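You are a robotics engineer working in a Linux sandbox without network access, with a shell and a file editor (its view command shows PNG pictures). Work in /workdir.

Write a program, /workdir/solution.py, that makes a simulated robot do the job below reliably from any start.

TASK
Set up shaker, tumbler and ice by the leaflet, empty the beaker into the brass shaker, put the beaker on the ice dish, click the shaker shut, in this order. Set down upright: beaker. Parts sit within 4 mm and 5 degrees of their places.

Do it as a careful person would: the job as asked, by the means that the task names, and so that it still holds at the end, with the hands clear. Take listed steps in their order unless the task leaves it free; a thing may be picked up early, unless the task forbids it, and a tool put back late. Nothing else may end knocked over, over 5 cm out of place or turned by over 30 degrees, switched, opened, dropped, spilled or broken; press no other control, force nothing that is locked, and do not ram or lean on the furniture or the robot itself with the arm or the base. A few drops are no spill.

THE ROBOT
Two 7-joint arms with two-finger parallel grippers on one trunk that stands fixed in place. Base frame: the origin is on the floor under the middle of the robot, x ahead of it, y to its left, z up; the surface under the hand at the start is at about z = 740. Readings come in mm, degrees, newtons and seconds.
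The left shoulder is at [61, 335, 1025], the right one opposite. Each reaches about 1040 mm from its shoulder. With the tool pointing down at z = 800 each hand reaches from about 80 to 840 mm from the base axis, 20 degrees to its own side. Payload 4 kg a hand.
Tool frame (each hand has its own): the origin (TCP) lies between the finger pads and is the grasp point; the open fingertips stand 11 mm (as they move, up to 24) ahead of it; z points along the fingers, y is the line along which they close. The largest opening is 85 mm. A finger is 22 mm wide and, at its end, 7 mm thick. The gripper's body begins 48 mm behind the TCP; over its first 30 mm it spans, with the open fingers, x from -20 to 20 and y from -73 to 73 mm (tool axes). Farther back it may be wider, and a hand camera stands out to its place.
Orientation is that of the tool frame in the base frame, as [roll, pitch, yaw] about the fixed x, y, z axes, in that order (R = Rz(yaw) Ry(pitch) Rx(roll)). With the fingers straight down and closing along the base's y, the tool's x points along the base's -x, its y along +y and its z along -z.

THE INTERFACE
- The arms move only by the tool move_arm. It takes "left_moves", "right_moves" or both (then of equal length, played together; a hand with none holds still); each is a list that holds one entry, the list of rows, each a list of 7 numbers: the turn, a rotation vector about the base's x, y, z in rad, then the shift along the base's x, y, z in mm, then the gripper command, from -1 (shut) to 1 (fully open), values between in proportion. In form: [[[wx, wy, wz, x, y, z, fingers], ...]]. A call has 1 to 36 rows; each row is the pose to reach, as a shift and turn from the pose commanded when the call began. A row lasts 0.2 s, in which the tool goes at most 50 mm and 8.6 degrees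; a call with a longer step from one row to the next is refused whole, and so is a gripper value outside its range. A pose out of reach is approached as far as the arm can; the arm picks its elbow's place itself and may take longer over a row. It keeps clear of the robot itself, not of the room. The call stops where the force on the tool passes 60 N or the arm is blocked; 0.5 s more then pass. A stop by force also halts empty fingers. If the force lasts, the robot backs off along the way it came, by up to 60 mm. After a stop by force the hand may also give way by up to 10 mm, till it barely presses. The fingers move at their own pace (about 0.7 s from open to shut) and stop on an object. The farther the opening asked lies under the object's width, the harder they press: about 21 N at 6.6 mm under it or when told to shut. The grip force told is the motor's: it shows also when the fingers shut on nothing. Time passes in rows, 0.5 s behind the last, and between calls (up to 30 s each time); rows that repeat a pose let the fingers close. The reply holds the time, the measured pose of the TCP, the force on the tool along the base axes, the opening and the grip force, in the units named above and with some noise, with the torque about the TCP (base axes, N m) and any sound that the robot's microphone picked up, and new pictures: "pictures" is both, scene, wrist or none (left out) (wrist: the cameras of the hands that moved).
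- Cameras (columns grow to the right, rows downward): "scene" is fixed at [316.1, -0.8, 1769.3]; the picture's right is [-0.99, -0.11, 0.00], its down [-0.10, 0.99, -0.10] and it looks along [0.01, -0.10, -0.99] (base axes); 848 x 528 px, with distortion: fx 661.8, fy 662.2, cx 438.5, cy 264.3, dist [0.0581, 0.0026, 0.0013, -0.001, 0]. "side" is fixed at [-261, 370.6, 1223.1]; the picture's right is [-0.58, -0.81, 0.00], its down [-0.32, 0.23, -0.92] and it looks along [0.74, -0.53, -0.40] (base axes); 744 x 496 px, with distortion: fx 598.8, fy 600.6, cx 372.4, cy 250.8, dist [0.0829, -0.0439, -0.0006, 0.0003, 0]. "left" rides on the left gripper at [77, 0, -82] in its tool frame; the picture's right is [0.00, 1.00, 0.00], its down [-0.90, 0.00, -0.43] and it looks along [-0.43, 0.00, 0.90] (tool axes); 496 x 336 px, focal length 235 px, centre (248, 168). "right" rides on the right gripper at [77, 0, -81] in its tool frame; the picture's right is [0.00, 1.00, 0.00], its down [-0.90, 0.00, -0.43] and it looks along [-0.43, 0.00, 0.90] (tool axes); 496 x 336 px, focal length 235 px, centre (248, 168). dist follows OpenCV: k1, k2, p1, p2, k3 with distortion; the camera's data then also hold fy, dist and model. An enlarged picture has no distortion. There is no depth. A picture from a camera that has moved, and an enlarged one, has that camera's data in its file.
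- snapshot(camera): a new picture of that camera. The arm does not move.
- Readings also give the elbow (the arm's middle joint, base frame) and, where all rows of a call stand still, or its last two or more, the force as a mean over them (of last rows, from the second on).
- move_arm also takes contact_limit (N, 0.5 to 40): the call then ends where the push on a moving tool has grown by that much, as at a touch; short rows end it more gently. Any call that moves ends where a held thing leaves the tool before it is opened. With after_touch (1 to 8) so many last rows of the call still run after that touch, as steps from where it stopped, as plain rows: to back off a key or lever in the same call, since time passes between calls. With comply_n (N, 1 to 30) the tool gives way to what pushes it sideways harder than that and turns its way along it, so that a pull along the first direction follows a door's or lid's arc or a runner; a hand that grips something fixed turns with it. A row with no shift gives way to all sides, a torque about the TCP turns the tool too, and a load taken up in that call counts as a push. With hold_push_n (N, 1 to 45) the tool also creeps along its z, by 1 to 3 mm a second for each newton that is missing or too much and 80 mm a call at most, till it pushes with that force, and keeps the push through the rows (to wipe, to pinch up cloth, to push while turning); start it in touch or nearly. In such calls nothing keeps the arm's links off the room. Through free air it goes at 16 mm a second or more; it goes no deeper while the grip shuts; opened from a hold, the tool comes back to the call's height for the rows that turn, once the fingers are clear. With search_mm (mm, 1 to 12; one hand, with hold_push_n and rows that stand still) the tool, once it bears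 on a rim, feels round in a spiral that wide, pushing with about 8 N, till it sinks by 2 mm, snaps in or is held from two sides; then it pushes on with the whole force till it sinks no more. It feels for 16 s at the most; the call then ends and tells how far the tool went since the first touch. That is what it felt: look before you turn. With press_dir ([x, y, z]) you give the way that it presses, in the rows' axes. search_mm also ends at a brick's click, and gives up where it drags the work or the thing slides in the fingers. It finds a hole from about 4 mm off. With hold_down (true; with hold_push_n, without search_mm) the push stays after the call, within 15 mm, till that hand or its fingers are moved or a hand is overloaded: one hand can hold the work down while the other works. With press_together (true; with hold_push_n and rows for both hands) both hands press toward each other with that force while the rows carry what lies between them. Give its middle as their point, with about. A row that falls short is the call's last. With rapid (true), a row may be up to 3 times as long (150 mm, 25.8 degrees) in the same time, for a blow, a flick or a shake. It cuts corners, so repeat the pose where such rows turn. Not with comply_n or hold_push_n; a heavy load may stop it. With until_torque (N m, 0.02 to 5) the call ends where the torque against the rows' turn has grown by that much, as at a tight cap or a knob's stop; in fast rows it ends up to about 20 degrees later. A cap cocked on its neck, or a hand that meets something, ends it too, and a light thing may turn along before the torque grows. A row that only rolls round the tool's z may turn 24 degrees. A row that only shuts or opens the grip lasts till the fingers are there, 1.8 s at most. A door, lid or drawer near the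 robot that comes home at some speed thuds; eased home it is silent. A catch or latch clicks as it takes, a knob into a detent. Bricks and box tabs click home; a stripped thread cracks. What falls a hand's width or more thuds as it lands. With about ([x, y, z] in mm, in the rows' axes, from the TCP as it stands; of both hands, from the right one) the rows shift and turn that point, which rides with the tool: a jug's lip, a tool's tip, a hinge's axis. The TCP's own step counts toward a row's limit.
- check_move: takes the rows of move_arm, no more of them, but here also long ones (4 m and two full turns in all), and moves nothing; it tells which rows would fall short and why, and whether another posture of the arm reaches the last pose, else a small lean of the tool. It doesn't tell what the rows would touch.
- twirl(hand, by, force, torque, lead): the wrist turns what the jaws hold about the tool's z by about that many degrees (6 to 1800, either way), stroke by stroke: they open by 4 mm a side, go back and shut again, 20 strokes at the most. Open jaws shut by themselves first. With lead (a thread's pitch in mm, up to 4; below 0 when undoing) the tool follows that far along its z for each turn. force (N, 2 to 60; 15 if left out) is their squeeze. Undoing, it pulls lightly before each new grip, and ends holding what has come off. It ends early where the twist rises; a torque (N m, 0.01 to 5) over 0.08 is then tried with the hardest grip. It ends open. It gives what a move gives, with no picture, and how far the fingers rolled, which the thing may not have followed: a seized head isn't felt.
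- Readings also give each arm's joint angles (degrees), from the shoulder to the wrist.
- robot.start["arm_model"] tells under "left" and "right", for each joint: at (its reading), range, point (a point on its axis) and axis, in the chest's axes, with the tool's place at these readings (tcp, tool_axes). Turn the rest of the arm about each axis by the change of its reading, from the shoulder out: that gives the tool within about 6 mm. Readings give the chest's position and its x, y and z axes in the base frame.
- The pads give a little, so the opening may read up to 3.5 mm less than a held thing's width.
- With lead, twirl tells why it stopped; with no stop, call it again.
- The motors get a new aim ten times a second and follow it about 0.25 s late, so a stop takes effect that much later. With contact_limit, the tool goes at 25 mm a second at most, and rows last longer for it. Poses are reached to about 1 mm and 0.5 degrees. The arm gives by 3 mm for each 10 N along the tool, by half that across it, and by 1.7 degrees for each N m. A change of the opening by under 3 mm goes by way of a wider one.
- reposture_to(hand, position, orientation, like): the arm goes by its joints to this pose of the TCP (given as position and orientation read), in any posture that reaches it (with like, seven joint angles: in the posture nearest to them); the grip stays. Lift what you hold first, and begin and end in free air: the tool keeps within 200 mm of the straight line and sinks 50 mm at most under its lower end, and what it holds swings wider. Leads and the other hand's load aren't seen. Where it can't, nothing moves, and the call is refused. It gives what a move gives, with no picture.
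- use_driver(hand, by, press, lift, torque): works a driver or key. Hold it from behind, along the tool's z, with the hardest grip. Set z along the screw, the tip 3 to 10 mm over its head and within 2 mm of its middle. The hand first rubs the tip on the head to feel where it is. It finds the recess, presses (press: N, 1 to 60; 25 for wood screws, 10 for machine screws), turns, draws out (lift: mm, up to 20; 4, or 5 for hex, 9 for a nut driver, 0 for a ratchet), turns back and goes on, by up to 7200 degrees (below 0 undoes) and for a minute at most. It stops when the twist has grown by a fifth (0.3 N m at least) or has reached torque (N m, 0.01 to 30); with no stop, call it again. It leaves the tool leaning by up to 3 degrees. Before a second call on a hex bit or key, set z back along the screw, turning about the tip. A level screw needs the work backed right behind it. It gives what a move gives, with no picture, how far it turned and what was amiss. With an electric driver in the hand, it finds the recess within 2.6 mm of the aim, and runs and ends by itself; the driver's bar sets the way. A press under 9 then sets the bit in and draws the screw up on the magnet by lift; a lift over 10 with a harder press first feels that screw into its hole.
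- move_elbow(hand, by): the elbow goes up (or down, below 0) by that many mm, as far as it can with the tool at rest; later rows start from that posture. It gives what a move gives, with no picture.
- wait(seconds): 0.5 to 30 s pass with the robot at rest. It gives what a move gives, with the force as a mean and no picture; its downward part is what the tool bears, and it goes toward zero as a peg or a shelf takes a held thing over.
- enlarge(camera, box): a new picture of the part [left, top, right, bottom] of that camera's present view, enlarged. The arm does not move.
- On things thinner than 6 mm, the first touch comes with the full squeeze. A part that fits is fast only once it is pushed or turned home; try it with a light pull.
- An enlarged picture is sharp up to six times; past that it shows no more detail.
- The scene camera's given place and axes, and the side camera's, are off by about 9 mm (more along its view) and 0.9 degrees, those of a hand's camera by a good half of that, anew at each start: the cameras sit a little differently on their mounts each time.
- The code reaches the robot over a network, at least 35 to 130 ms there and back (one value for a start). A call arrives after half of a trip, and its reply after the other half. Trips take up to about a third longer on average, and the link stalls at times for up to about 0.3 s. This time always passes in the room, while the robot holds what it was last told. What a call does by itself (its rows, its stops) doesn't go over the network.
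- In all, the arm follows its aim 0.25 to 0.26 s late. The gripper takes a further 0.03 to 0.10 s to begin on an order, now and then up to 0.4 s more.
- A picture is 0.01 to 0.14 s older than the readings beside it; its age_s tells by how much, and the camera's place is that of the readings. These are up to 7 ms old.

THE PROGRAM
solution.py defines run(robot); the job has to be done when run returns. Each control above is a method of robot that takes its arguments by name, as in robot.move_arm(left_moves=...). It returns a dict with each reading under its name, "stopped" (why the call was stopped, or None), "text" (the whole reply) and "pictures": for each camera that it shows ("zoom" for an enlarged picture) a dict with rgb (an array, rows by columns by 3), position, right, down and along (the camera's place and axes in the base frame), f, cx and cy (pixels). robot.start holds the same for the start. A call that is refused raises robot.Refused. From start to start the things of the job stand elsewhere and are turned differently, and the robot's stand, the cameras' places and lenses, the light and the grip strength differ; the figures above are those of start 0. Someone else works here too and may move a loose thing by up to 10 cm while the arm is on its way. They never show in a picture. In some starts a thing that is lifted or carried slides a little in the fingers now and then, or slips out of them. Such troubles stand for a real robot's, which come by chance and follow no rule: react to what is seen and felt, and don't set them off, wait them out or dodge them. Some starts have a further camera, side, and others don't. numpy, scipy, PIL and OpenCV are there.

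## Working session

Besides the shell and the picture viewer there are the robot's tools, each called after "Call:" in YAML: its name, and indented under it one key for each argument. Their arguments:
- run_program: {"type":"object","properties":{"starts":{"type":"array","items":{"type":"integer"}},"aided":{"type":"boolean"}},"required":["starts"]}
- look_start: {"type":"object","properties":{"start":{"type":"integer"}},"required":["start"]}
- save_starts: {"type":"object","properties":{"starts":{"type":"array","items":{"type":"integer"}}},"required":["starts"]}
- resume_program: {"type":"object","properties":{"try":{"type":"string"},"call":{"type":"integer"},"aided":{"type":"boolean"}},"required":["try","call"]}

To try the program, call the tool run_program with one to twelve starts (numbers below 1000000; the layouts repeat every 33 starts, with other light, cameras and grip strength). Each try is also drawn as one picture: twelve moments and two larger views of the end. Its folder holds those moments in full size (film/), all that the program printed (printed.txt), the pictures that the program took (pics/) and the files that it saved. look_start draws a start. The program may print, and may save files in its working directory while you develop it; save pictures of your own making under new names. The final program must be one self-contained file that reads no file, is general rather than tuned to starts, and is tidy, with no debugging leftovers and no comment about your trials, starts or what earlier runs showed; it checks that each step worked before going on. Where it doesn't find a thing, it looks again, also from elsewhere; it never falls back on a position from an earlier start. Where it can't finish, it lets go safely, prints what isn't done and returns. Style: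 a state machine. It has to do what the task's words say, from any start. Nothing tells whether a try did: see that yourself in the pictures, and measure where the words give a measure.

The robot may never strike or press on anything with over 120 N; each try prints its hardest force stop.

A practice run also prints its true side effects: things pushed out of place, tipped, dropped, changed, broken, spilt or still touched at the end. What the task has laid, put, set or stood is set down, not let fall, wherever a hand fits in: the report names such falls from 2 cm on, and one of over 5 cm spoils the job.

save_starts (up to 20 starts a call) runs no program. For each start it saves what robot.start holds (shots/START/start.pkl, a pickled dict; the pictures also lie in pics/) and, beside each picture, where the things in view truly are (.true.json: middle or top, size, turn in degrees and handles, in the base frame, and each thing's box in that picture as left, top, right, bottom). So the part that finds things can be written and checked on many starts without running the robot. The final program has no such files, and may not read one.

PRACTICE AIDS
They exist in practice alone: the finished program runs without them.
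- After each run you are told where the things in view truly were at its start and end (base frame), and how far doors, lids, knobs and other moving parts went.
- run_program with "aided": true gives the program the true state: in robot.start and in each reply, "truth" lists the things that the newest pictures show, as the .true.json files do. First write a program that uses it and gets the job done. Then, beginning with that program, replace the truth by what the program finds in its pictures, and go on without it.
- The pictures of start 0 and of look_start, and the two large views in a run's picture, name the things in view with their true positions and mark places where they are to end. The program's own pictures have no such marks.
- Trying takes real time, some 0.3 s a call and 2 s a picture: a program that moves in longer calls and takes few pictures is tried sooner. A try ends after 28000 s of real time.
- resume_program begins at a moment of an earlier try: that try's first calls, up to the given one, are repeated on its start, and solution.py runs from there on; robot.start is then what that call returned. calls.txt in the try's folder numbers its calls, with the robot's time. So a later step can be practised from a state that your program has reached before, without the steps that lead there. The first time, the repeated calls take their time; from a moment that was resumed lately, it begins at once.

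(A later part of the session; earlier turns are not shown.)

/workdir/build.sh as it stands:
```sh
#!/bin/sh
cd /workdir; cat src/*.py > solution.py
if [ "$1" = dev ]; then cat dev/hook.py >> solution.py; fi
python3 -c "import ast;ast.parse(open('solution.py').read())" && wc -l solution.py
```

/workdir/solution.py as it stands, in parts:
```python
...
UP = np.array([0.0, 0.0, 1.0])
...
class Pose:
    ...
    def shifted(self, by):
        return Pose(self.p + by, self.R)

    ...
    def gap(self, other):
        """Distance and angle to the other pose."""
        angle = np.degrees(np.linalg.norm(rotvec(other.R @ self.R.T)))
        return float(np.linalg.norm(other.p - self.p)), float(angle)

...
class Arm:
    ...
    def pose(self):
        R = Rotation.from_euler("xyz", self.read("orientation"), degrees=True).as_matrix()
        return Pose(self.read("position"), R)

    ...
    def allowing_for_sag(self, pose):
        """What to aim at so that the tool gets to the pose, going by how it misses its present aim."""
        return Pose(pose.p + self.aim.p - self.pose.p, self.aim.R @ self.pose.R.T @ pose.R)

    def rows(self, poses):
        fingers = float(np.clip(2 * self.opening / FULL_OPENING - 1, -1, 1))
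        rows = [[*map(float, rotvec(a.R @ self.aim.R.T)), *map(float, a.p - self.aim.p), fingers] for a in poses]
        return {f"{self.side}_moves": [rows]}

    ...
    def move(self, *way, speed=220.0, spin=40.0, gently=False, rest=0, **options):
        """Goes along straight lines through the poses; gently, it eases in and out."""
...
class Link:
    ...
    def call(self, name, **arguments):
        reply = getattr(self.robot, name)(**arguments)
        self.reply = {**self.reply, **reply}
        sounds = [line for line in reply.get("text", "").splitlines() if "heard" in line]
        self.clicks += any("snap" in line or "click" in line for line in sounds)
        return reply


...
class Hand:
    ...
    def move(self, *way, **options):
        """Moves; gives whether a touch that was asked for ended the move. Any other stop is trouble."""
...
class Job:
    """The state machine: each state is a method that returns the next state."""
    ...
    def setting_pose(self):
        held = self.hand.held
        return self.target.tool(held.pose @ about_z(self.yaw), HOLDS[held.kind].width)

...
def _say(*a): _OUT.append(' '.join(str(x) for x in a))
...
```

```bash
cd /workdir && cat src/70_job.py
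```

```text
# ---------------------------------------------------------------- the job

class Step:
    """Putting a thing of some kind on or in a base; the seat is where its foot belongs in the base's frame.

    It is let down from lift above. The fingertips go at most depth below a vessel's rim,
    and a part that clicks home is pushed with up to that force.
    """

    def __init__(self, words, kind, base, seat, lift=35.0, depth=None, push=0.0):
        self.words, self.kind, self.base, self.seat = words, kind, base, Pose(seat)
        self.lift, self.depth, self.push = lift, depth, push


STEPS = (
    Step("the shaker in the large well", "shaker", "stand", [Stand.WELLS["shaker"][0], 0, Stand.FLOOR]),
    Step("the tumbler in the small well", "tumbler", "stand", [Stand.WELLS["tumbler"][0], 0, Stand.FLOOR]),
    Step("the first cube in the shaker", "cube", "shaker", [0, 0, 3.5], lift=80, depth=35),
    Step("the second cube in the shaker", "cube", "shaker", [0, 0, 40.5], lift=80, depth=35),
    Step("the third cube in the tumbler", "cube", "tumbler", [0, 0, 8], lift=45, depth=0),
    Step("the ice dish lying level", "dish", "board", [0, 0, 0], lift=25),
    Step("the beaker emptied into the shaker and stood on the dish", "beaker", "dish", [0, 0, Dish.FLOOR], lift=30),
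    Step("the strainer in the shaker", "strainer", "shaker", [0, 0, 110.5]),
    Step("the lid clicked on", "lid", "shaker", [0, 0, 109], lift=48, push=19),
    Step("the cap clicked on", "cap", "lid", [0, 0, 40], lift=38, push=13),
)
CUBES = ("cube 1", "cube 2", "cube 3")
NAMES = ("leaflet", "dish", "shaker", "beaker", "lid", "strainer", "tumbler", "cap") + CUBES
SURE = {"leaflet": 0.15}
TRIES = 7

# Viewpoints are (heading, lean, distance). Those over the table come after a place,
# given from the stand and out to the hand's own side.
OVER_THE_TABLE = (((20, 310), 80, 15, 390), ((-50, 220), 0, 0, 390), ((100, 260), 0, 25, 400))
OVER_IT_AGAIN = (((-90, 340), 30, 10, 340), ((130, 340), 60, 25, 340), ((130, 110), -20, 25, 340), ((-90, 110), -40, 20, 340))
ROUND_THE_STAND = ((-80, 42, 300), (0, 32, 300), (80, 15, 300))
ROUND_A_PLACE = ((70, -5, 300), (0, 35, 300), (-70, 30, 300))
FROM_ABOVE = ((0, 11.3, 240),)
FROM_TWO_SIDES = ((40, 32, 230), (-50, 32, 230))


def kind_of(name):
    return name.split()[0]


class Job:
    """The state machine: each state is a method that returns the next state."""

    def __init__(self, robot):
        self.link, self.scene = Link(robot), Scene()
        self.left, self.right = (Hand(self.link, side, self.scene) for side in HANDS)
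        self.hand = self.right
        self.steps, self.placed = list(STEPS), {}
        self.views, self.region, self.last_seen = [], None, None
        self.tries = self.looks = self.misses = self.clicks = 0
        self.name = self.grip = self.target = self.yaw = self.origin = None
        self.setting_aside = self.seated = False

    def run(self):
        state = self.survey
        while state:
            try:
                state = state()
            except (Trouble, self.link.robot.Refused) as trouble:
                print(f"Trouble at '{state.__name__}': {trouble}")
                self.tries += 1
                state = self.recover if self.tries < TRIES else self.give_up

    @property
    def step(self):
        return self.steps[0]

    def use(self, hand):
        """Makes it the working hand, with the other one out of its way."""
        (self.right if hand is self.left else self.left).park()
        self.hand = hand
        return hand

    def nearer_hand(self, point):
        return self.use(self.left if point[1] > self.scene["stand"].pose.p[1] else self.right)

    # finding the things

    def set_stand(self, pose):
        """The board lies under the stand; till all things are found, room is left for them round it."""
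        self.scene.things.update(stand=Thing("stand", pose), board=Thing("board", pose.at_height(TABLE)))
        self.scene.things["unseen"] = Thing("unseen", pose.at_height(TABLE))

    def over_the_table(self, hand, viewpoints):
        pictures, middle = [], self.scene["stand"].pose.p
        for (ahead, out), heading, lean, distance in viewpoints:
            hand.look_from(middle + [ahead, out * hand.arm.sign, 10], heading * hand.arm.sign, lean, distance)
            pictures.append(hand.view(hand.wide_picture(), 7))
        return pictures

    def survey(self):
        """Looks over the table with each hand, and sets each hand's camera right by the stand."""
        known, self.views = self.views + [self.left.first_view, self.right.first_view], []
        self.set_stand(max((guess_stand([view]) for view in known), key=lambda guess: guess[0])[1])
        self.scene.things["leaflet"] = Thing("leaflet", Pose(self.scene["board"].pose.p + [200, 0, 0]))
        for hand in (self.right, self.left):
            self.use(hand)
            views = self.over_the_table(hand, OVER_THE_TABLE)
            views += hand.look_round(self.scene["stand"].centre, ROUND_THE_STAND)
            self.views += views
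            self.set_stand(hand.calibrate(views, self.scene["stand"].pose))
        del self.scene.things["leaflet"]
        self.region = (self.scene["stand"].pose.p + [50, 0, 0], np.array([290, 480]))
        return self.take_stock

    def take_stock(self):
        """Finds in the newest views whatever is missing."""
        things, search = self.scene.things, Search(self.views, *self.region)
        things.pop("unseen", None)
        missing = [name for name in NAMES if name not in things]
        for name in (name for name in missing if name not in CUBES):
            self.accept([name], search.find(name, self.scene.others()))
        cubes = [name for name in missing if name in CUBES]
        if cubes and len(cubes) == 3 and "dish" in things and self.looks == 0:
            search = Search(self.views, things["dish"].centre, 200)
        if cubes:
            self.accept(cubes, search.find("cube", self.scene.others()))
        if any(name not in things for name in NAMES):
            return self.look_again
        self.looks, self.last_seen = 0, None
        return self.examine_ice if len(cubes) == 3 else self.choose

    def accept(self, names, found):
        for name, thing in zip(names, found):
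            if thing.score > SURE.get(name, 0.36) * (1 - 0.1 * self.looks):
                self.scene.things[name] = thing

    def look_again(self):
        """Takes new views: first round the place where a lost thing was, then over the whole table."""
        self.looks += 1
        if self.looks > 3:
            print("Not found:", ", ".join(name for name in NAMES if name not in self.scene.things))
            return self.give_up
        self.set_stand(self.scene["stand"].pose)
        if self.last_seen is not None:
            place, self.last_seen = np.append(self.last_seen[:2], TABLE + 30), None
            self.views, self.region = self.nearer_hand(place).look_round(place, ROUND_A_PLACE), (place, 190)
            return self.take_stock
        viewpoints = OVER_IT_AGAIN if self.looks < 3 else OVER_THE_TABLE
        for hand in (self.hand, self.right if self.hand is self.left else self.left):
            self.views = self.views[-9:] + self.over_the_table(self.use(hand), viewpoints)
        self.region = (self.scene["stand"].pose.p + [50, 0, 0], np.array([290, 540]))
        return self.take_stock

    def examine_ice(self):
        """The clear cubes get a closer look."""
        centres = np.array([self.scene[name].centre for name in CUBES])
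        middle = centres.mean(0)
        radius = np.linalg.norm(centres - middle, axis=1).max() + 30
        views = self.nearer_hand(middle).look_round(middle, ROUND_A_PLACE, radius) + self.views
        for name in CUBES:
            self.scene.things[name] = fit_resting("cube", self.scene[name].pose, views, 7, self.scene.others(name))
        return self.choose

    def lose(self, name, near):
        self.scene.things.pop(name, None)
        self.last_seen = near
        return self.look_again

    # one step: choose, approach, grasp, (pour,) carry, let down, (push home,) release, check

    def target_for(self, step):
        """Where the step's thing is to go; None where it may stay as it is."""
        base = self.scene[step.base]
        if step.kind == "dish":
            dish = self.scene["dish"].pose
            if dish.tilt < 3 and stays_level(SHAPES["dish"], dish, self.scene.others("dish"), 12):
                return None
            place = self.scene.free_place("dish", dish, 42, 4)
            return place and Target(place, step.lift)
        if step.depth is None:
            return Target(base.pose @ step.seat, step.lift)
        inside = [name for name in self.placed if name in CUBES]
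        return Target(base.pose @ step.seat, step.lift, base.pose.p[2] + base.shape.height - step.depth, [step.base] + inside)

    def choose(self):
        """Chooses the next thing, the hand and the grip."""
        if not self.steps:
            return self.finish
        self.target, self.setting_aside = self.target_for(self.step), False
        if self.target is None:
            return self.next_step
        names = [name for name in NAMES if kind_of(name) == self.step.kind and name not in self.placed]
        ways = [(cost + 0.5 * (hand is not self.hand), name, hand, grip) for name in names
                for hand in (self.left, self.right) for cost, grip in hand.ways_to_take(name, self.target)]
        if not ways:
            self.name = names[0]
            raise Trouble(f"there is no room to take the {self.step.kind}")
        variety = np.random.default_rng(self.tries).uniform(0, 1.5 * max(0, self.tries - 1), len(ways))
        _, self.name, hand, self.grip = ways[int(np.argmin([way[0] for way in ways] + variety))]
        self.use(hand)
        return self.approach

    def approach(self):
        """Goes over the thing and makes sure that it is still there."""
        hand, thing = self.hand, self.scene[self.name]
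        hand.arm.opening = HOLDS[thing.kind].opening
        hand.travel(backed_off(thing.pose @ self.grip))
        seen = hand.recognise(thing, self.scene.others(self.name))
        if seen is None:
            print(f"The {self.name} is not where it was.")
            self.tries += 0.5
            return self.lose(self.name, thing.centre) if self.tries < TRIES else self.give_up
        self.scene.things[self.name] = seen
        return self.choose if seen.pose.gap(thing.pose)[0] > 4 else self.grasp

    def grasp(self):
        hand, arm, thing = self.hand, self.hand.arm, self.scene[self.name]
        pick = arm.allowing_for_sag(thing.pose @ self.grip)
        hand.move(backed_off(pick, STAND_OFF - 12), speed=60)
        if hand.move(pick, contact_limit=3) and arm.pose.gap(pick)[0] > 3:
            raise Trouble(f"the hand met something on the way to the {self.name}")
        arm.set_fingers(0)
        if abs(arm.width - HOLDS[thing.kind].width) > 5:
            raise Trouble(f"the fingers do not hold the {self.name} as they should")
        self.origin, self.seated = self.scene.things.pop(self.name).pose, False
        hand.held = Thing(thing.kind, self.grip.inverse())
        if hand.move(arm.aim.shifted(25 * UP), contact_limit=14):
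            self.target, self.setting_aside, self.seated = Target(self.origin), True, True
            hand.move(pick, contact_limit=3)
            raise Trouble(f"the {self.name} is stuck")
        return self.pour if thing.kind == "beaker" and self.scene.beaker_full else self.carry

    def pour(self):
        hand, shaker = self.hand, self.scene["shaker"]
        hand.look_at_held()
        choice = hand.way_to_pour()
        hand.travel(pouring_way(shaker, hand.held, *choice)[0])
        hand.look_at_held()
        way = pouring_way(shaker, hand.held, *choice)
        try:
            hand.move(*way[:len(TIPS_BEFORE)], speed=80, spin=15, gently=True)
            stopped = hand.arm.play(pouring_way(shaker, hand.held, *choice, TIPS_POURING) + way[-1:] * 12)
            if stopped:
                raise Trouble(stopped)
        finally:
            reached = int(np.argmin([hand.arm.pose.gap(pose)[1] for pose in way]))
            hand.move(*way[reached::-1], speed=120, spin=25, gently=True)
        if holds_drink(hand.look_at_held(), hand.held):
            raise Trouble("there is still drink in the beaker")
        self.scene.beaker_full = False
        return self.carry

    def setting_pose(self):
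        held = self.hand.held
        return self.target.tool(held.pose @ about_z(self.yaw), HOLDS[held.kind].width)

    def carry(self):
        """Brings the thing over its target and measures how it sits in the fingers by now."""
        self.yaw = self.hand.yaw_to_set_down(self.target)
        self.hand.travel(self.setting_pose().shifted(self.target.lift * UP))
        self.hand.look_at_held()
        if self.target.entered and angle_between(self.setting_pose().axis, -UP) > 5:
            raise Trouble("the cube sits askew in the fingers")
        return self.let_down

    def let_down(self):
        """Lowers the thing in stages till it touches; after a miss, it tries a little to one side."""
        hand, arm, target = self.hand, self.hand.arm, self.target
        aside = 2.2 * level(120 * self.misses) * (self.misses > 1)
        place = self.setting_pose().shifted(aside)
        self.clicks = self.link.clicks
        hand.move(arm.allowing_for_sag(place).shifted(target.lift * UP), speed=60, spin=20, rest=1)
        for height, speed in ((0.55 * target.lift, 25), (6, 25), (0, 10)) if target.entered else ((0.55 * target.lift, 25), (-8, 12)):
            if hand.move(arm.allowing_for_sag(place).shifted(height * UP), speed=speed, contact_limit=3):
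                break
        if arm.pose.p[2] - place.p[2] > 5.5:
            self.misses += 1
            raise Trouble(f"the {self.name} caught on something above its place")
        self.seated = True
        return self.press if self.step.push and not self.setting_aside else self.release

    def press(self):
        """Pushes the held part down till it clicks."""
        hand, arm = self.hand, self.hand.arm
        if self.link.clicks == self.clicks:
            hand.move(arm.aim.shifted(-12 * UP), speed=5, contact_limit=self.step.push)
            hand.move(arm.pose)
        return self.release

    def release(self):
        hand, arm, target = self.hand, self.hand.arm, self.target
        kind, hand.held = hand.held.kind, None
        self.scene.things[self.name] = Thing(kind, target.pose)
        arm.set_fingers(HOLDS[kind].width + 5 if target.entered else HOLDS[kind].opening)
        hand.move(backed_off(arm.aim), speed=70, rest=1)
        if self.setting_aside:
            return self.lose(self.name, target.pose.p)
        return self.push_home if self.step.push and self.link.clicks == self.clicks else self.check

    def push_home(self):
        """Presses on the part's top with the fingertips."""
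        hand, arm, thing = self.hand, self.hand.arm, self.scene[self.name]
        arm.set_fingers(32 if thing.kind == "lid" else 12)
        top = Pose(thing.pose.p + (thing.shape.height + fingertip(arm.opening)) * UP, tool_axes(heading_of(arm.aim)))
        hand.move(top.shifted(15 * UP), speed=60)
        hand.move(top.shifted(-16 * UP), speed=6, contact_limit=32)
        hand.move(top.shifted(50 * UP), speed=70)
        if self.link.clicks == self.clicks:
            raise Trouble(f"the {self.name} did not click")
        return self.check

    def check(self):
        """Looks whether the thing is at its place."""
        hand, target, thing = self.hand, self.target, self.scene[self.name]
        hand.arm.opening = FULL_OPENING
        views = hand.look_round(thing.centre, FROM_ABOVE if target.entered else FROM_TWO_SIDES, thing.size + 10)
        hiding = opaque(self.scene.others(self.name, self.step.base, *self.placed))
        flat, score = fit_pose(thing.shape, target.pose, views, 5, hiding, LEVEL)
        free, _ = fit_pose(thing.shape, flat, views, 3, hiding)
        self.report = (flat, score, free, _)
        if not target.entered:
            self.scene.things[self.name] = Thing(thing.kind, Pose(flat.p, target.pose.R))
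            if score < 0.25 or flat.gap(target.pose)[0] > 4.5 or free.tilt > 5:
                raise Trouble(f"the {self.name} is not at its place")
        self.placed[self.name] = self.step
        return self.next_step

    def next_step(self):
        print("Done:", self.steps.pop(0).words)
        self.tries = self.misses = 0
        return self.choose

    # when something went wrong, and the end

    def recover(self):
        hand, arm = self.hand, self.hand.arm
        if self.region is None:
            return self.survey
        if hand.held and arm.width > HOLDS[hand.held.kind].width - 9:
            if self.seated:
                return self.release
            hand.move(arm.aim.shifted(40 * UP), speed=60)
            full = hand.held.kind == "beaker" and self.scene.beaker_full
            return self.carry if 0 < self.misses < 5 and not self.target.entered and not full else self.set_aside
        near = arm.pose.p if hand.held else self.scene[self.name].centre if self.name in self.scene.things else None
        hand.held = None
        if self.name and arm.opening < 1:
            arm.set_fingers(HOLDS[kind_of(self.name)].opening)
        if arm.pose.p[2] < TABLE + 150:
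            hand.move(backed_off(arm.aim), speed=70)
        return self.look_again if near is None else self.lose(self.name, near)

    def set_aside(self):
        """Heads for a free, level place, to take the thing anew from there."""
        self.scene.things[self.name] = Thing(self.hand.held.kind, self.origin)
        place = self.scene.free_place(self.name, self.origin, 150, 30)
        del self.scene.things[self.name]
        self.target, self.setting_aside, self.misses = Target(place or self.origin), True, 0
        return self.carry

    def give_up(self):
        """Sets down what is held, wherever that can be done, and lets go."""
        hand = self.hand
        for attempt in (self.put_back, lambda: hand.move(hand.arm.aim.shifted(-250 * UP), contact_limit=4)):
            try:
                if hand.held:
                    attempt()
            except (Trouble, self.link.robot.Refused) as trouble:
                print(f"Trouble at setting down: {trouble}")
        if hand.held:
            hand.held = None
            hand.arm.set_fingers(FULL_OPENING)
            hand.arm.move(backed_off(hand.arm.aim), speed=70)
        return self.finish

    def put_back(self):
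        for state in (self.set_aside, self.carry, self.let_down, self.release):
            state()

    def finish(self):
        for hand in (self.hand, self.left, self.right):
            try:
                hand.park()
            except (Trouble, self.link.robot.Refused):
                hand.arm.move(raised(hand.arm.aim, TABLE + 320))
        print("Not done: " + "; ".join(step.words for step in self.steps) if self.steps else "The job is done.")


def run(robot):
    Job(robot).run()
```

```bash
cd /workdir && cat dev/hook.py dev/res.py dev/lib.py
```

```text
# ======== dev hook
import pickle, time, traceback
np.set_printoptions(precision=1, suppress=True, linewidth=200)
_KIND={'brass shaker':'shaker','low tumbler':'tumbler','big ice cube':'cube','beaker':'beaker','ice dish':'dish','strainer insert':'strainer','domed shaker lid':'lid','shaker cap':'cap','slate stand':'stand','leaflet':'leaflet','shaker board':'board'}
_LOG=[]; _OUT=[]; _J=[None]; _TRUTH=[]
def _say(*a): _OUT.append(' '.join(str(x) for x in a))
class _Rec:
    def __init__(s,robot): s._r=robot; s.start=robot.start; s.Refused=robot.Refused
    def __getattr__(s,name):
        if name.startswith('__'): raise AttributeError(name)
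        def f(**k):
            try: rep=getattr(s._r,name)(**k)
            except s.Refused as e:
                _LOG.append((name,k,str(e))); _say('   REFUSED',name,e); raise
            _LOG.append((name,k,{**rep,'pictures':{c:{a:b for a,b in p.items() if a!='rgb'} for c,p in (rep.get('pictures') or {}).items()}}))
            if rep.get('truth'): _TRUTH[:]=rep['truth']
            h=[l for l in rep.get('text','').splitlines() if 'heard' in l]
            st=rep.get('stopped')
            if name=='reposture_to': _say('   reposture',k['hand'])
            if name=='check_move' and 'every row is in reach' not in rep['text']: _say('   check:',rep['text'][:150].replace('\n',' '))
            if h or st:
                side='left' if 'left_moves' in k else 'right'
                _say(f'   #{len(_LOG)}',(st or '')[:150].replace('the force on the tool changed by as much as was asked; the commanded pose now lies on the row','TOUCH')[:90],h,np.array(rep[side+'_position']),np.array(rep[side+'_wrist_force']),rep[side+'_grip_width'])
            return rep
        return f
def _err(kind,pose):
    c=pose(SHAPES[kind].middle); T=[t for t in _TRUTH if _KIND.get(t['name'])==kind]
    if not T: return f'{c} t{pose.tilt:.0f}'
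    t=min(T,key=lambda t:np.linalg.norm(c-t['centre']))
    return f"err{c-t['centre']} t{pose.tilt:.0f}/{t['tilt']}"+(f" y{wrap(pose.yaw-t['yaw'],90):.0f}" if kind=='cube' else '')
def _wrap(cls,name,after):
    old=getattr(cls,name)
    def new(self,*a,**k):
        if cls is Job: _J[0]=self
        before=getattr(self,'held',None); r=None
        try:
            r=old(self,*a,**k); return r
        finally:
            try: after(self,r,before,*a)
            except Exception as e: _say('hook',name,repr(e))
    new.__name__=name; setattr(cls,name,new)
def _t(j): return f"[{j.link.reply.get('clock',0):.0f}s #{len(_LOG)}]"
def _stock(j,r,b):
    _say(_t(j),'stock',' | '.join(f'{n} {t.score:.2f} {t.centre.round()} t{t.pose.tilt:.0f}' for n,t in j.scene.things.items() if n not in j.placed and n not in('board','unseen')))
_wrap(Job,'take_stock',_stock)
_wrap(Job,'examine_ice',lambda j,r,b:_say(_t(j),'ice',[(round(float(j.scene[n].score),2),_err('cube',j.scene[n].pose)) for n in CUBES]))
def _choose(j,r,b):
    if r==j.approach:
        p=j.scene[j.name].pose@j.grip; _say(_t(j),'choose',j.name,j.hand.arm.side,'grip',j.grip.p,f'head {heading_of(p):.0f} lean {angle_between(p.axis,-UP):.0f}')
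_wrap(Job,'choose',_choose)
_wrap(Hand,'calibrate',lambda h,r,b,*a:_say('calib',h.arm.side,h.mount.p,np.degrees(rotvec(h.mount.R)),r and r.p,r and round(r.yaw,2)))
_wrap(Hand,'recognise',lambda h,r,b,t,o:_say(f'  #{len(_LOG)} hover',bool(r),f'{h.last.score:.2f}','moved',h.last.pose.p-t.pose.p,_err(t.kind,h.last.pose)))
_wrap(Hand,'look_at_held',lambda h,r,b:_say(f'  #{len(_LOG)} held {h.held.score:.2f} w{h.arm.width}','prior',_err(b.kind,h.arm.pose@b.pose),'fit',_err(b.kind,h.arm.pose@h.held.pose)))
_wrap(Hand,'way_to_pour',lambda h,r,b:_say('  pour',r))
_wrap(Job,'let_down',lambda j,r,b:_say(f'  #{len(_LOG)} down',j.hand.arm.pose.p-j.setting_pose().p,f'head {heading_of(j.hand.arm.pose):.0f}'))
def _check(j,r,b):
    flat,s,free,s2=j.report; k=kind_of(j.name)
    _say(_t(j),f' check {s:.2f} off',flat.p-j.target.pose.p,_err(k,flat),f'free {s2:.2f}',_err(k,free))
_wrap(Job,'check',_check)
import io,zlib,base64
_CK=[]
class _P(pickle.Pickler):
    def persistent_id(s,o):
        if isinstance(o,_Rec): return 'robot'
        if isinstance(o,type) and globals().get(o.__name__) is o: return 'c:'+o.__name__
        if isinstance(o,Step) and o in STEPS: return 's:%d'%STEPS.index(o)
        for k,v in SHAPES.items():
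            if o is v: return 'h:'+k
        if isinstance(o,np.ndarray) and o.size>20000: return 'z:'+repr((o.shape,str(o.dtype)))
def _loads(data,robot):
    class U(pickle.Unpickler):
        def persistent_load(s,i):
            return robot if i=='robot' else globals()[i[2:]] if i[0]=='c' else STEPS[int(i[2:])] if i[0]=='s' else SHAPES[i[2:]] if i[0]=='h' else np.zeros(*eval(i[2:]))
    return U(io.BytesIO(zlib.decompress(data))).load()
def _state(name):
    old=getattr(Job,name)
    def new(j):
        v,j.views=j.views,[]; f=io.BytesIO()
        try: _P(f).dump(j); _CK.append((len(_LOG),name,j.name,zlib.compress(f.getvalue())))
        finally: j.views=v
        return old(j)
    new.__name__=name; setattr(Job,name,new)
for _n in ('choose','approach','grasp','pour','carry','let_down','release','check','recover','look_again','finish'): _state(_n)
RESUME=None
_print=print
def print(*a): _say(*a)
def run(robot):
    t0=time.time()
    try:
        if RESUME:
            j=_loads(base64.b64decode(RESUME[1]),_Rec(robot)); j.link.reply={**j.link.reply,**robot.start}
            _LOG.extend([('x',{},{})]*RESUME[2])
            for k,v in RESUME[3].items(): setattr(j,k,v)
            Job.survey=lambda s:getattr(s,RESUME[0]); j.run()
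        else: Job(_Rec(robot)).run()
    except Exception: _say(traceback.format_exc())
    open('log.txt','w').write('\n'.join(_OUT)+'\n')
    pickle.dump({'start':{k:v for k,v in robot.start.items()},'log':_LOG,'ck':_CK},open('log.pkl','wb'))
    _print('\n'.join(l[:90] for l in _OUT if l.startswith(('Trouble','Not','The','Traceback')))[-300:], f'real {time.time()-t0:.0f}')
"""res.py RUN            list checkpoints;  res.py RUN CALL STATE  build solution.py resuming there"""
import pickle,sys,os,base64
L=pickle.load(open(f'/workdir/runs/{sys.argv[1]}/log.pkl','rb'))
if len(sys.argv)==2: print(' '.join(f'{c}:{n}' + (f'({w})' if n=='approach' else '') for c,n,w,d in L['ck']))
else:
    c,n,w,d=[k for k in L['ck'] if k[0]==int(sys.argv[2]) and k[1]==sys.argv[3]][0]
    os.system('/workdir/build.sh dev')
    open('/workdir/solution.py','a').write(f'\nRESUME=({n!r},{base64.b64encode(d)!r},{c},{sys.argv[4] if len(sys.argv)>4 else {}})\n')
import pickle,glob,time,sys,os
for _f in sorted(glob.glob('/workdir/src/*.py')): exec(compile(open(_f).read(),_f,'exec'))
np.set_printoptions(precision=2,suppress=True,linewidth=170)
def load(path):
    d=pickle.load(open(path,'rb'))
    for p in d['pics']: p['rgb']=cv2.imdecode(p['png'],1)[:,:,::-1].copy()
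    return d
def draw(view,shape,pose,im=None,col=(0,255,0),sc=1):
    if im is None: im=cv2.resize(view.rgb[:,:,::-1],None,fx=sc,fy=sc,interpolation=cv2.INTER_CUBIC)
    P,T=shape.outline(pose.local(view.camera.p))
    for u in view.project(pose(P))[0]:
        u=(u+.5)*sc-.5
        if abs(u).max()<5000: cv2.circle(im,tuple(int(a) for a in np.round(u*16)),12,col,-1,cv2.LINE_AA,4)
    return im
def mont(ims,n,out='v/a.png'):
    H=max(i.shape[0] for i in ims);W=max(i.shape[1] for i in ims)
    ims=[cv2.copyMakeBorder(i,0,H-i.shape[0],0,W-i.shape[1],0) for i in ims]
    while len(ims)%n: ims.append(ims[0]*0)
    cv2.imwrite(out,np.vstack([np.hstack(ims[i:i+n]) for i in range(0,len(ims),n)]))

def stitch(tiles):
    p=dict(tiles[0]); p['rgb']=np.hstack([np.vstack([tiles[0]['rgb'],tiles[1]['rgb']]),np.vstack([tiles[2]['rgb'],tiles[3]['rgb']])]); return p
KIND={'brass shaker':'shaker','low tumbler':'tumbler','big ice cube':'cube','beaker':'beaker','ice dish':'dish','strainer insert':'strainer','domed shaker lid':'lid','shaker cap':'cap','slate stand':'stand','leaflet':'leaflet','shaker board':'board'}
def prepare(s):
    d=load(f'data/s{s}.pkl'); st=Pose(*d['stand0']) if 'stand0' in d else Pose([518,-70,770],turn(UP,90)); st=st.at_height(750)
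    views=[];ice=[]
    for side in HANDS:
        m=Pose();V=[];raw=[]
        for i in range(6):
            p=stitch([p for p in d['pics'] if p['tag']==f'tile{i}' and p.get('side')==side]); v=View(p,m); v.hidden=finger_mask(v,Pose(*p['tool']),p['width'],7); V.append(v); raw.append(p)
        st,sc=fit_mount(SHAPES['stand'],st,V)
        for v,p in zip(V,raw): v.hidden=finger_mask(v,Pose(*p['tool']),p['width'],2.5)
        views+=V
        for p in d['pics']:
            if p.get('side')==side and p['tag'][:-1]=='ice':
                v=View(p,m); v.hidden=finger_mask(v,Pose(*p['tool']),p['width'],2.5); ice.append(v)
    T={}
    for t in d['truth']:
        if not any(np.linalg.norm(np.array(t['centre'])-u['centre'])<5 for u in T.get(KIND[t['name']],[])): T.setdefault(KIND[t['name']],[]).append(t)
    return st,views,ice,T
def crop(v,things,r,size=240):
    u,z=v.project(things[0].centre); h=v.f*r/z
    if not v.shows(u): return None
    sc=size/(2*h); M=np.array([[sc,0,size/2-sc*u[0]],[0,sc,size/2-sc*u[1]]]); im=cv2.warpAffine(v.rgb[:,:,::-1],M,(size,size),flags=cv2.INTER_CUBIC)
    for t in things:
      P,_=t.shape.outline(t.pose.local(v.camera.p)); U=v.project(t.pose(P))[0]
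      for w in U[v.shows(U)]: cv2.circle(im,tuple(int(a) for a in np.round((M@[*w,1])*16)),10,(0,255,0),-1,cv2.LINE_AA,4)
    return im

import io,zlib
def loads(data):
    class U(pickle.Unpickler):
        def persistent_load(s,i):
            return None if i=='robot' else globals()[i[2:]] if i[0]=='c' else STEPS[int(i[2:])] if i[0]=='s' else SHAPES[i[2:]] if i[0]=='h' else np.zeros(*eval(i[2:]))
    return U(io.BytesIO(zlib.decompress(data))).load()
class Run:
    """All enlarged pictures of a run, with tool pose, truth and the state they were taken in."""
    def __init__(s,name):
        s.name=name; L=pickle.load(open(f'/workdir/runs/{name}/log.pkl','rb')); s.L=L; s.ck=L.get('ck',[])
        files=sorted(glob.glob(f'/workdir/runs/{name}/pics/*_zoom.png'),key=lambda f:int(f.split('/')[-1].split('_')[0])); s.shots=[]; last=dict(L['start'])
        for i,(n,k,r) in enumerate(L['log']):
            if isinstance(r,str): continue
            last.update(r)
            if n=='enlarge' and k['camera'] in HANDS:
                side=k['camera']; ck=[c for c in s.ck if c[0]<=i]
                s.shots.append(dict(call=i+1,side=side,file=files[len(s.shots)] if len(s.shots)<len(files) else None,pic=r['pictures']['zoom'],box=k['box'],truth=r.get('truth',[]),width=last[side+'_grip_width'],
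                    tool=Pose(last[side+'_position'],Rotation.from_euler('xyz',last[side+'_orientation'],degrees=True).as_matrix()),ck=ck[-1] if ck else None,state=ck[-1][1] if ck else 'survey'))
        s.job=loads(s.ck[0][3]) if s.ck else None
        s.mount={a:getattr(s.job,a).mount for a in HANDS} if s.job else {a:Pose() for a in HANDS}
    def picture(s,shot): return dict(shot['pic'],rgb=cv2.imread(shot['file'])[:,:,::-1].copy())
    def view(s,shot,margin=2.5):
        v=View(s.picture(shot),s.mount[shot['side']]); v.hidden=finger_mask(v,shot['tool'],shot['width'],margin); return v
    def wide(s,four,margin=7):
        P=[s.picture(a) for a in four]; p=dict(P[0],rgb=np.vstack([np.hstack([P[0]['rgb'],P[1]['rgb']]),np.hstack([P[2]['rgb'],P[3]['rgb']])]))
        v=View(p,s.mount[four[0]['side']]); v.hidden=finger_mask(v,four[0]['tool'],four[0]['width'],margin); v.shot=four[0]; return v
    def survey(s,side):
        A=[a for a in s.shots if a['side']==side][:24]; return [s.wide(A[i:i+4]) for i in range(0,24,4)]
def true_of(shot,kind,near):
    T=[t for t in shot['truth'] if KIND.get(t['name'])==kind]
    return min(T,key=lambda t:np.linalg.norm(np.array(t['centre'])-near)) if T else None
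```

```bash
cd /workdir && cat runs/016_start3/log.txt | cut -c1-220; python3 dev/res.py 016_start3
```

```text
   reposture left
   check: right hand would fall short: row 7, 8, 9, 10 (row 7: joint 6, 7 at its end (1 is at the shoulder); short by 9.0 mm and 96.0 degrees; another posture o
   reposture right
calib right [-5.5  3.2 -2. ] [ 0.2 -0.   0.1] [468.4 -70.8 750. ] 90.02
   reposture right
   reposture left
calib left [-2.  -4.9 -4.6] [-0.4 -0.2 -0.2] [469.1 -70.1 750. ] 90.01
[87s #81] stock stand 1.00 [469. -70. 760.] t0 | leaflet 0.48 [750. -53. 806.] t0 | dish 0.73 [407. 157. 754.] t0 | shaker 0.49 [646. 125. 775.] t87 | beaker 0.57 [497. 234. 805.] t0 | lid 0.51 [ 326. -161.  772.] t8 | s
   reposture left
[128s #91] ice [(0.55, 'err[ 0.9 -0.2  0.5] t0/0 y1'), (0.5, 'err[1.  0.6 0.5] t0/0 y0'), (0.52, 'err[ 1.5 -0.3  0.5] t0/0 y1')]
[128s #91] choose shaker left grip [ 0.  0. 60.] head -177 lean 7
  #94 hover True 0.56 moved [-0.7  0.4  0. ] err[ 0.7 -1.  -1.8] t87/87
  #101 held 0.58 w76.0 prior err[-1.9 -1.4  2.2] t0/0 fit err[ 2.2  2.6 -1. ] t1/0
   #104 stopped in row 8 (left hand): TOUCH's line, as far along as th [] [464.9 -25.4 826.9] [-0.7 -0.5 -2.6] 76.0
  #104 down [-0.1  0.6  5.8] head 45
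Trouble at 'let_down': the shaker caught on something above its place
  #108 held 0.61 w76.0 prior err[ 2.2  2.3 -0.6] t0/1 fit err[ 2.6  2.6 -0.5] t0/1
   #111 stopped in row 7 (left hand): TOUCH's line, as far along as th [] [464.5 -25.5 827.9] [ 2.   0.2 -1.8] 76.0
  #111 down [-0.2  0.7  6.9] head 45
Trouble at 'let_down': the shaker caught on something above its place
  #115 held 0.62 w76.0 prior err[ 3.3  2.1 -0.5] t0/1 fit err[ 3.   1.9 -0.5] t0/1
   #118 stopped in row 6 (left hand): TOUCH's line, as far along as th [] [463.  -27.5 830.7] [ 0.7  0.5 -2. ] 76.0
  #118 down [-2.  -1.5  9.6] head 45
Trouble at 'let_down': the shaker caught on something above its place
  #122 held 0.60 w76.0 prior err[ 2.5  2.9 -0.3] t1/1 fit err[ 3.1  3.2 -0.2] t0/1
   #125 stopped in row 7 (left hand): TOUCH's line, as far along as th [] [467.8 -25.7 827.8] [-1.6  2.2 -1.6] 76.0
  #125 down [3.4 0.6 6.7] head 45
Trouble at 'let_down': the shaker caught on something above its place
  #129 held 0.61 w76.0 prior err[ 3.1  2.7 -0.2] t0/1 fit err[ 3.1  2.6 -0.5] t0/1
   #132 stopped in row 8 (left hand): TOUCH's line, as far along as th [] [463.4 -25.2 826.8] [ 0.8  0.3 -2.7] 76.0
  #132 down [-1.   1.1  5.4] head 45
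   reposture left
[208s #141]  check 0.51 off [-1.4 -0.8  0. ] err[ 0.7  1.2 -0.2] t0/0 free 0.53 err[0.7 1.5 0.6] t0/0
Done: the shaker in the large well
   reposture left
[218s #144] choose tumbler right grip [ 0.  0. 47.] head -239 lean 13
  #147 hover True 0.74 moved [-1.1  0.6 -0. ] err[-0.3 -0.6 -0.8] t13/14
  #154 held 0.70 w64.3 prior err[ 0.6 -0.6 -1.7] t0/1 fit err[-0.9  2.  -2. ] t1/1
   #157 stopped in row 10 (right hand): TOUCH's line, as far along as  [] [ 470.1 -125.   807. ] [-0.6  0.  -1.7] 64.3
  #157 down [-0.3  1.4  1.9] head -240
   reposture right
[257s #166]  check 0.74 off [ 0.6 -1.9 -0. ] err[ 0.6 -1.  -0.7] t0/0 free 0.75 err[ 0.6 -1.  -1.1] t0/0
Done: the tumbler in the small well
[257s #166] choose cube 1 right grip [ 0.  0. 47.] head -90 lean 0
  #169 hover True 0.71 moved [-0.3 -1.7  0. ] err[ 0.6 -1.9  0.5] t0/0 y0
  #176 held 0.70 w36.9 prior err[ 0.  -2.6 -0.6] t0/0 y1 fit err[ 0.1 -1.8 -0.9] t0/0 y1
  #180 down [0.2 1.1 0.2] head -90
[284s #185]  check 0.59 off [ 4.6 -1.7  0. ] err[ 0.3 -1.6 -0.2] t0/0 y1 free 0.59 err[-0.5 -4.1  6.7] t10/0 y0
Done: the first cube in the shaker
[289s #187] choose cube 2 left grip [ 0.  0. 47.] head -266 lean 0
  #190 hover True 0.64 moved [ 0.2 -1.2 -0. ] err[ 1.2 -0.6  0.5] t0/0 y-1
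  #197 held 0.70 w36.8 prior err[ 0.5 -0.2  2.2] t0/0 y0 fit err[ 1.1  0.2 -0.8] t1/0 y0
  #201 down [ 1.8 -1.1  0. ] head -270
[317s #206]  check 0.66 off [ 3.6 -2.5 -0. ] err[ 3.3  2.7 -0.2] t0/0 y0 free 0.75 err[ 3.2  2.9 10.7] t5/0 y-1
Done: the second cube in the shaker
[317s #206] choose cube 3 left grip [ 0.  0. 47.] head -2 lean 0
  #209 hover True 0.64 moved [-0.7  0.2 -0. ] err[ 0.8 -0.1  0.5] t0/0 y-2
  #216 held 0.76 w37.0 prior err[ 0.2 -1.7  1.1] t0/0 y-0 fit err[ 0.9 -0.4 -1.1] t0/0 y0
  #220 down [0.5 0.3 0.6] head 89
[345s #225]  check 0.55 off [0.8 1.8 0. ] err[ 1.4 -0.2  0.3] t0/0 y1 free 0.54 err[-1.8 -4.6 12.3] t19/0 y0
Done: the third cube in the tumbler
Done: the ice dish lying level
[345s #225] choose beaker left grip [ 0.  0. 62.] head 75 lean 65
  #228 hover True 0.64 moved [ 0.1  2.1 -0. ] err[ 1.   1.6 -0.5] t0/0
  #233 held 0.75 w55.7 prior err[0.6 0.4 2.1] t0/0 fit err[ 1.3  0.4 -1.7] t0/0
  pour (4.9985740335887385, -10, 38)
  #237 held 0.74 w55.7 prior err[ 0.9  0.7 -2.1] t0/0 fit err[ 0.9  0.8 -2.3] t0/0
  #241 held 0.73 w55.7 prior err[ 0.8  1.5 -2.4] t0/1 fit err[ 0.4  1.5 -2.1] t0/1
  #244 held 0.73 w55.7 prior err[ 0.5  0.7 -1.8] t0/0 fit err[ 0.6  0.7 -1.7] t1/0
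   #247 stopped in row 10 (left hand): TOUCH's line, as far along as t [] [406.3 157.6 818.5] [-0.3  0.9 -0.4] 55.7
  #247 down [-0.1  0.8 -1.1] head 75
   reposture left
   reposture left
[423s #257]  check 0.61 off [-0.1 -0.3 -0. ] err[ 0.7 -0.4 -0.5] t0/0 free 0.71 err[ 0.9 -0.5 -2.2] t0/0
Done: the beaker emptied into the shaker and stood on the dish
[430s #259] choose strainer right grip [ 0.  0. 35.] head -225 lean 15
  #262 hover True 0.36 moved [ 1.5 -3.1 -0. ] err[ 2.2 -4.1 -2.9] t15/0
  #269 held 0.57 w15.3 prior err[ 6.1 -1.1 -0.5] t0/6 fit err[-0.2 -0.2  0.6] t6/6
   #272 stopped in row 10 (right hand): TOUCH's line, as far along as  [] [476.6 -24.3 901.6] [0.8 0.  0.3] 15.3
  #272 down [ 0.5 -0.   0.2] head -195
[461s #280]  check 0.74 off [ 1.2 -0.6  0. ] err[-0.1 -1.4 -0.2] t0/0 free 0.73 err[-0.2 -1.4 -0.2] t0/0
Done: the strainer in the shaker
[461s #280] choose lid right grip [ 0.  0. 62.] head -165 lean 8
  #283 hover True 0.61 moved [-0.1 -0.5 -0. ] err[-0.2 -1.6 -1.7] t8/7
  #290 held 0.56 w39.5 prior err[-1.1 -0.6 -1.9] t0/0 fit err[-0.6 -1.6 -2.2] t1/0
   #293 stopped in row 10 (right hand): TOUCH's line, as far along as  [] [467.  -21.8 936.1] [-0.5  0.1 -0.2] 39.5
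  #293 down [0.1 0.2 7. ] head -165
Trouble at 'let_down': the lid caught on something above its place
  #297 held 0.57 w39.5 prior err[-1.4 -1.1 -1.8] t0/0 fit err[-1.5 -1.1 -2.3] t0/0
   #300 stopped in row 13 (right hand): TOUCH's line, as far along as  [] [468.3 -22.5 929.5] [-1.9 -1.1  0.2] 39.5
  #300 down [ 1.3 -0.5 -0.1] head -165
   #301 stopped in row 13 (right hand): TOUCH's line, as far along as  ['heard: snap'] [467.3 -23.2 927.8] [-0.9 -0.6  1.2] 39.5
[507s #310]  check 0.44 off [ 1.3 -1.2 -0. ] err[-0.1 -1.1 -0.2] t0/0 free 0.53 err[ 0.2 -0.7 -1.9] t1/0
Done: the lid clicked on
[507s #310] choose cap right grip [ 3.5 -0.9 29.5] head -194 lean 6
  #313 hover True 0.58 moved [-0.4 -0.  -0. ] err[ 0.2 -1.  -0.8] t19/18
  #320 held 0.70 w46.5 prior err[-1.2  0.2 -2.3] t0/3 fit err[-3.3  0.1 -2.1] t2/3
   #323 stopped in row 4 (right hand): TOUCH's line, as far along as t [] [475.1 -24.  952.5] [-0.7  0.   0.3] 46.5
  #323 down [ 1.1  0.6 16.2] head -195
Trouble at 'let_down': the cap caught on something above its place
  #327 held 0.71 w46.5 prior err[-2.8  0.6 -1.8] t0/1 fit err[-2.9  0.4 -2.4] t1/1
   #330 stopped in row 4 (right hand): TOUCH's line, as far along as t [] [474.5 -22.8 952.5] [ 0.1 -0.5  0.5] 46.5
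  #330 down [ 0.6  1.3 15.5] head -195
Trouble at 'let_down': the cap caught on something above its place
  #334 held 0.72 w46.5 prior err[-2.9  0.2 -3.1] t0/0 fit err[-2.8  0.2 -2.9] t0/0
   #337 stopped in row 4 (right hand): TOUCH's line, as far along as t [] [473.  -25.2 952.7] [-0.6 -0.1  0.8] 46.5
  #337 down [-0.7 -1.1 15.9] head -195
Trouble at 'let_down': the cap caught on something above its place
  #341 held 0.70 w46.5 prior err[-2.7 -0.1 -2.8] t0/0 fit err[-3.1 -0.  -3. ] t1/0
   #344 stopped in row 4 (right hand): TOUCH's line, as far along as t [] [475.6 -24.3 952.7] [-0.1 -0.6  0.4] 46.5
  #344 down [ 1.7 -0.1 15.6] head -195
Trouble at 'let_down': the cap caught on something above its place
  #348 held 0.70 w46.5 prior err[-2.8 -0.1 -2.4] t0/1 fit err[-2.6 -0.3 -2.2] t2/1
   #351 stopped in row 5 (right hand): TOUCH's line, as far along as t [] [472.5 -21.1 952.4] [ 0.   0.5 -0.6] 46.5
  #351 down [-0.7  2.7 15.3] head -195
Trouble at 'let_down': the cap caught on something above its place
  #355 held 0.72 w46.5 prior err[-2.7 -1.2 -3.5] t0/4 fit err[-2.3 -1.  -3. ] t4/4
   #358 stopped in row 11 (right hand): TOUCH's line, as far along as  [] [ 339.  -332.1  767.4] [ 1.3 -0.6  0. ] 46.5
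  #358 down [ 0.4  1.4 -2.6] head -184
   reposture right
[592s #379] stock stand 1.00 [469. -70. 760.] t0 | leaflet 0.48 [750. -53. 806.] t0 | dish 0.73 [407. 157. 754.] t0 | cap 0.62 [ 340. -333.  752.] t0
[592s #379] choose cap right grip [ 0.  0. 32.] head -165 lean 0
  #382 hover True 0.53 moved [-0.7 -0.5 -0. ] err[-0.  -1.8  0. ] t0/0
  #389 held 0.72 w45.8 prior err[ 0.5 -0.2 -2.9] t0/0 fit err[-1.7 -1.9 -3.5] t0/0
   #392 stopped in row 4 (right hand): TOUCH's line, as far along as t [] [472.  -22.  954.9] [ 0.5  0.1 -0.4] 45.8
  #392 down [ 0.9  0.4 15.5] head -165
Trouble at 'let_down': the cap caught on something above its place
  #396 held 0.73 w45.8 prior err[-2.3 -1.3 -2.7] t0/0 fit err[-2.1 -1.5 -2.4] t0/0
   #399 stopped in row 10 (right hand): TOUCH's line, as far along as  [] [470.  -22.1 938.4] [-0.8  0.1  0.3] 45.8
  #399 down [-0.9  0.2 -0.8] head -165
   #400 stopped in row 12 (right hand): TOUCH's line, as far along as  ['heard: snap'] [471.1 -21.3 937. ] [-1.1 -0.3  0.8] 45.8
[639s #409]  check 0.49 off [ 0.7  0.5 -0. ] err[ 0.7 -1.6 -0.2] t0/0 free 0.51 err[ 0.3 -1.  -1.9] t3/0
Done: the cap clicked on
The job is done.
91:choose 91:approach(shaker) 94:grasp 98:carry 101:let_down 104:recover 105:carry 108:let_down 111:recover 112:carry 115:let_down 118:recover 119:carry 122:let_down 125:recover 126:carry 129:let_down 132:release 134:check 141:choose 144:approach(tumbler) 147:grasp 151:carry 154:let_down 157:release 159:check 166:choose 166:approach(cube 1) 169:grasp 173:carry 176:let_down 180:release 182:check 185:choose 187:approach(cube 2) 190:grasp 194:carry 197:let_down 201:release 203:check 206:choose 206:approach(cube 3) 209:grasp 213:carry 216:let_down 220:release 222:check 225:choose 225:choose 225:approach(beaker) 228:grasp 232:pour 241:carry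 244:let_down 247:release 249:check 257:choose 259:approach(strainer) 262:grasp 266:carry 269:let_down 272:release 274:check 280:choose 280:approach(lid) 283:grasp 287:carry 290:let_down 293:recover 294:carry 297:let_down 302:release 304:check 310:choose 310:approach(cap) 313:grasp 317:carry 320:let_down 323:recover 324:carry 327:let_down 330:recover 331:carry 334:let_down 337:recover 338:carry 341:let_down 344:recover 345:carry 348:let_down 351:recover 352:carry 355:let_down 358:release 360:look_again 379:choose 379:approach(cap) 382:grasp 386:carry 389:let_down 392:recover 393:carry 396:let_down 401:release 403:check 409:choose 409:finish
```

```bash
cd /workdir && cat runs/016_start30/log.txt | cut -c1-220 | tail -50; ls runs/016_start30; ls data shots 2>/dev/null | head -60
```

```text
  #93 hover True 0.59 moved [-0.4  0.  -0. ] err[ 0.  -0.1 -0.8] t62/62
  #100 held 0.64 w75.1 prior err[ 0.4 -0.5  0.7] t0/0 fit err[-2.5  0.6 -0. ] t1/0
   #103 stopped in row 8 (left hand): TOUCH's line, as far along as th [] [620.   27.9 824.6] [-0.4 -0.1 -2.8] 75.1
  #103 down [0.2 0.1 6. ] head -195
Trouble at 'let_down': the shaker caught on something above its place
  #107 held 0.64 w75.1 prior err[-2.8  0.9  0. ] t0/1 fit err[-2.7  1.  -0.4] t0/1
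   #110 stopped in row 8 (left hand): TOUCH's line, as far along as th [] [620.4  27.8 824.8] [ 0.  -0.2 -2.3] 75.1
  #110 down [0.7 0.1 5.8] head -195
Trouble at 'let_down': the shaker caught on something above its place
  #114 held 0.64 w75.1 prior err[-2.7  1.  -0.8] t1/0 fit err[-2.9  1.1 -0.8] t1/0
   #117 stopped in row 11 (left hand): TOUCH's line, as far along as t [] [618.8  26.3 818.6] [-0.5  0.1  0.7] 75.1
  #117 down [-1.1 -1.3 -0.3] head -195
[166s #125]  check 0.52 off [ 0.7 -1.4  0. ] err[-1.4  1.5 -0.2] t0/0 free 0.53 err[-1.5  1.8  0.2] t0/0
Done: the shaker in the large well
[173s #127] choose tumbler right grip [ 0.  0. 50.] head -165 lean 9
  #130 hover True 0.79 moved [-0.   0.1 -0. ] err[-0.7  0.3 -0.7] t12/12
  #137 held 0.75 w65.2 prior err[ 1.2  1.3 -1.3] t0/1 fit err[ 0.   0.  -1.3] t1/1
   #140 stopped in row 10 (right hand): TOUCH's line, as far along as  [] [618.2 -71.9 808.5] [-0.6 -0.5 -1.5] 65.2
  #140 down [0.1 0.  0.6] head -135
[204s #148]  check 0.66 off [ 0.3  0.3 -0. ] err[-0.6  0.2 -0.7] t0/0 free 0.81 err[-0.6  0.4 -2.3] t1/0
Done: the tumbler in the small well
[210s #150] choose cube 2 left grip [ 0.  0. 47.] head 88 lean 0
  #153 hover True 0.57 moved [-0.3  0.3 -0. ] err[-1.2  0.4  0.5] t0/0 y0
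  #160 held 0.73 w36.6 prior err[-0.3  0.5 -0.8] t0/0 y0 fit err[-1.1  0.6 -2.5] t1/0 y-0
  #164 down [ 0.1 -0.2 -0.1] head -269
[238s #169]  check 0.73 off [-2.2 -2.1  0. ] err[-0.6  0.4 -0.2] t0/0 y0 free 0.66 err[-1.7 -0.3  6.1] t5/0 y0
Done: the first cube in the shaker
[238s #169] choose cube 3 left grip [ 0.  0. 47.] head -266 lean 0
  #172 hover True 0.59 moved [-0.1 -1.3 -0. ] err[-1.   0.1  0.5] t0/0 y0
  #179 held 0.74 w37.1 prior err[-0.3  1.1  0.6] t0/0 y0 fit err[-1.1  1.4 -1.4] t1/0 y-0
  #183 down [-0.8  0.4 -0.6] head -270
[266s #188]  check 0.68 off [-2.4  0.2  0. ] err[-0.8  0.7 -0.2] t0/0 y1 free 0.72 err[-2.   1.2  7.7] t4/0 y0
Done: the second cube in the shaker
[270s #190] choose cube 1 right grip [ 0.  0. 47.] head -91 lean 0
  #193 hover True 0.72 moved [ 1.1 -1.2  0. ] err[ 0.3 -0.2  0.5] t0/0 y0
   REFUSED reposture_to it found no way there; nothing moved
Trouble at 'carry': the arm finds no way there
   REFUSED reposture_to it found no way there; nothing moved
Trouble at 'carry': the arm finds no way there
   REFUSED reposture_to it found no way there; nothing moved
Trouble at 'carry': the arm finds no way there
Trouble at 'recover': the arm fell short
Trouble at 'recover': the arm fell short
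Trouble at 'recover': the arm fell short
Trouble at 'recover': the arm fell short
   REFUSED reposture_to it found no way there; nothing moved
Trouble at setting down: the arm finds no way there
   #213  ['heard: thud'] [490.3  81.9 896.8] [ 0.6 -0.1  0. ] 84.6
   reposture right
Not done: the third cube in the tumbler; the ice dish lying level; the beaker emptied into the shaker and stood on the dish; the strainer in the shaker; the lid clicked on; the cap clicked on
calls.txt
film
film.png
log.pkl
log.txt
pics
printed.txt
solution.py
data:
s33.pkl
s45.pkl
s56.pkl
s6.pkl
s63.pkl

shots:
0
1
10
11
12
13
14
15
16
17
18
19
2
20
21
22
23
24
25
26
27
28
29
3
30
31
32
4
5
6
7
8
9
```

```bash
cd /workdir && cat > dev/xs.py <<'EOF'

def _let_down(self):
    hand, arm, target = self.hand, self.hand.arm, self.target
    place = self.setting_pose()
    self.clicks = self.link.clicks
    hand.move(arm.allowing_for_sag(place).shifted(target.lift * UP), speed=60, spin=20, rest=1)
    for height, speed in ((0.55 * target.lift, 25), (-8, 12)):
        if hand.move(arm.allowing_for_sag(place).shifted(height * UP), speed=speed, contact_limit=3):
            break
    _say('touch', arm.pose.p-place.p)
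    r=self.link.call('move_arm', **arm.rows([arm.aim]*3), hold_push_n=9, search_mm=6, press_dir=[0,0,-1], pictures='wrist')
    _say(r['text'][:900]); _say('after', arm.pose.p-place.p, arm.pose.gap(place), arm.force, arm.width)
    _say([ (t['name'],t['centre'],t['tilt']) for t in r.get('truth',[])])
    arm.aim=arm.pose
    r=self.link.call('move_arm', **arm.rows([arm.aim]*3))
    _say('still', arm.pose.p-place.p, arm.force)
    return None
Job.let_down=_let_down
EOF
python3 dev/res.py 016_start3 320 let_down && cat dev/xs.py >> solution.py
```

```text
1956 solution.py
```

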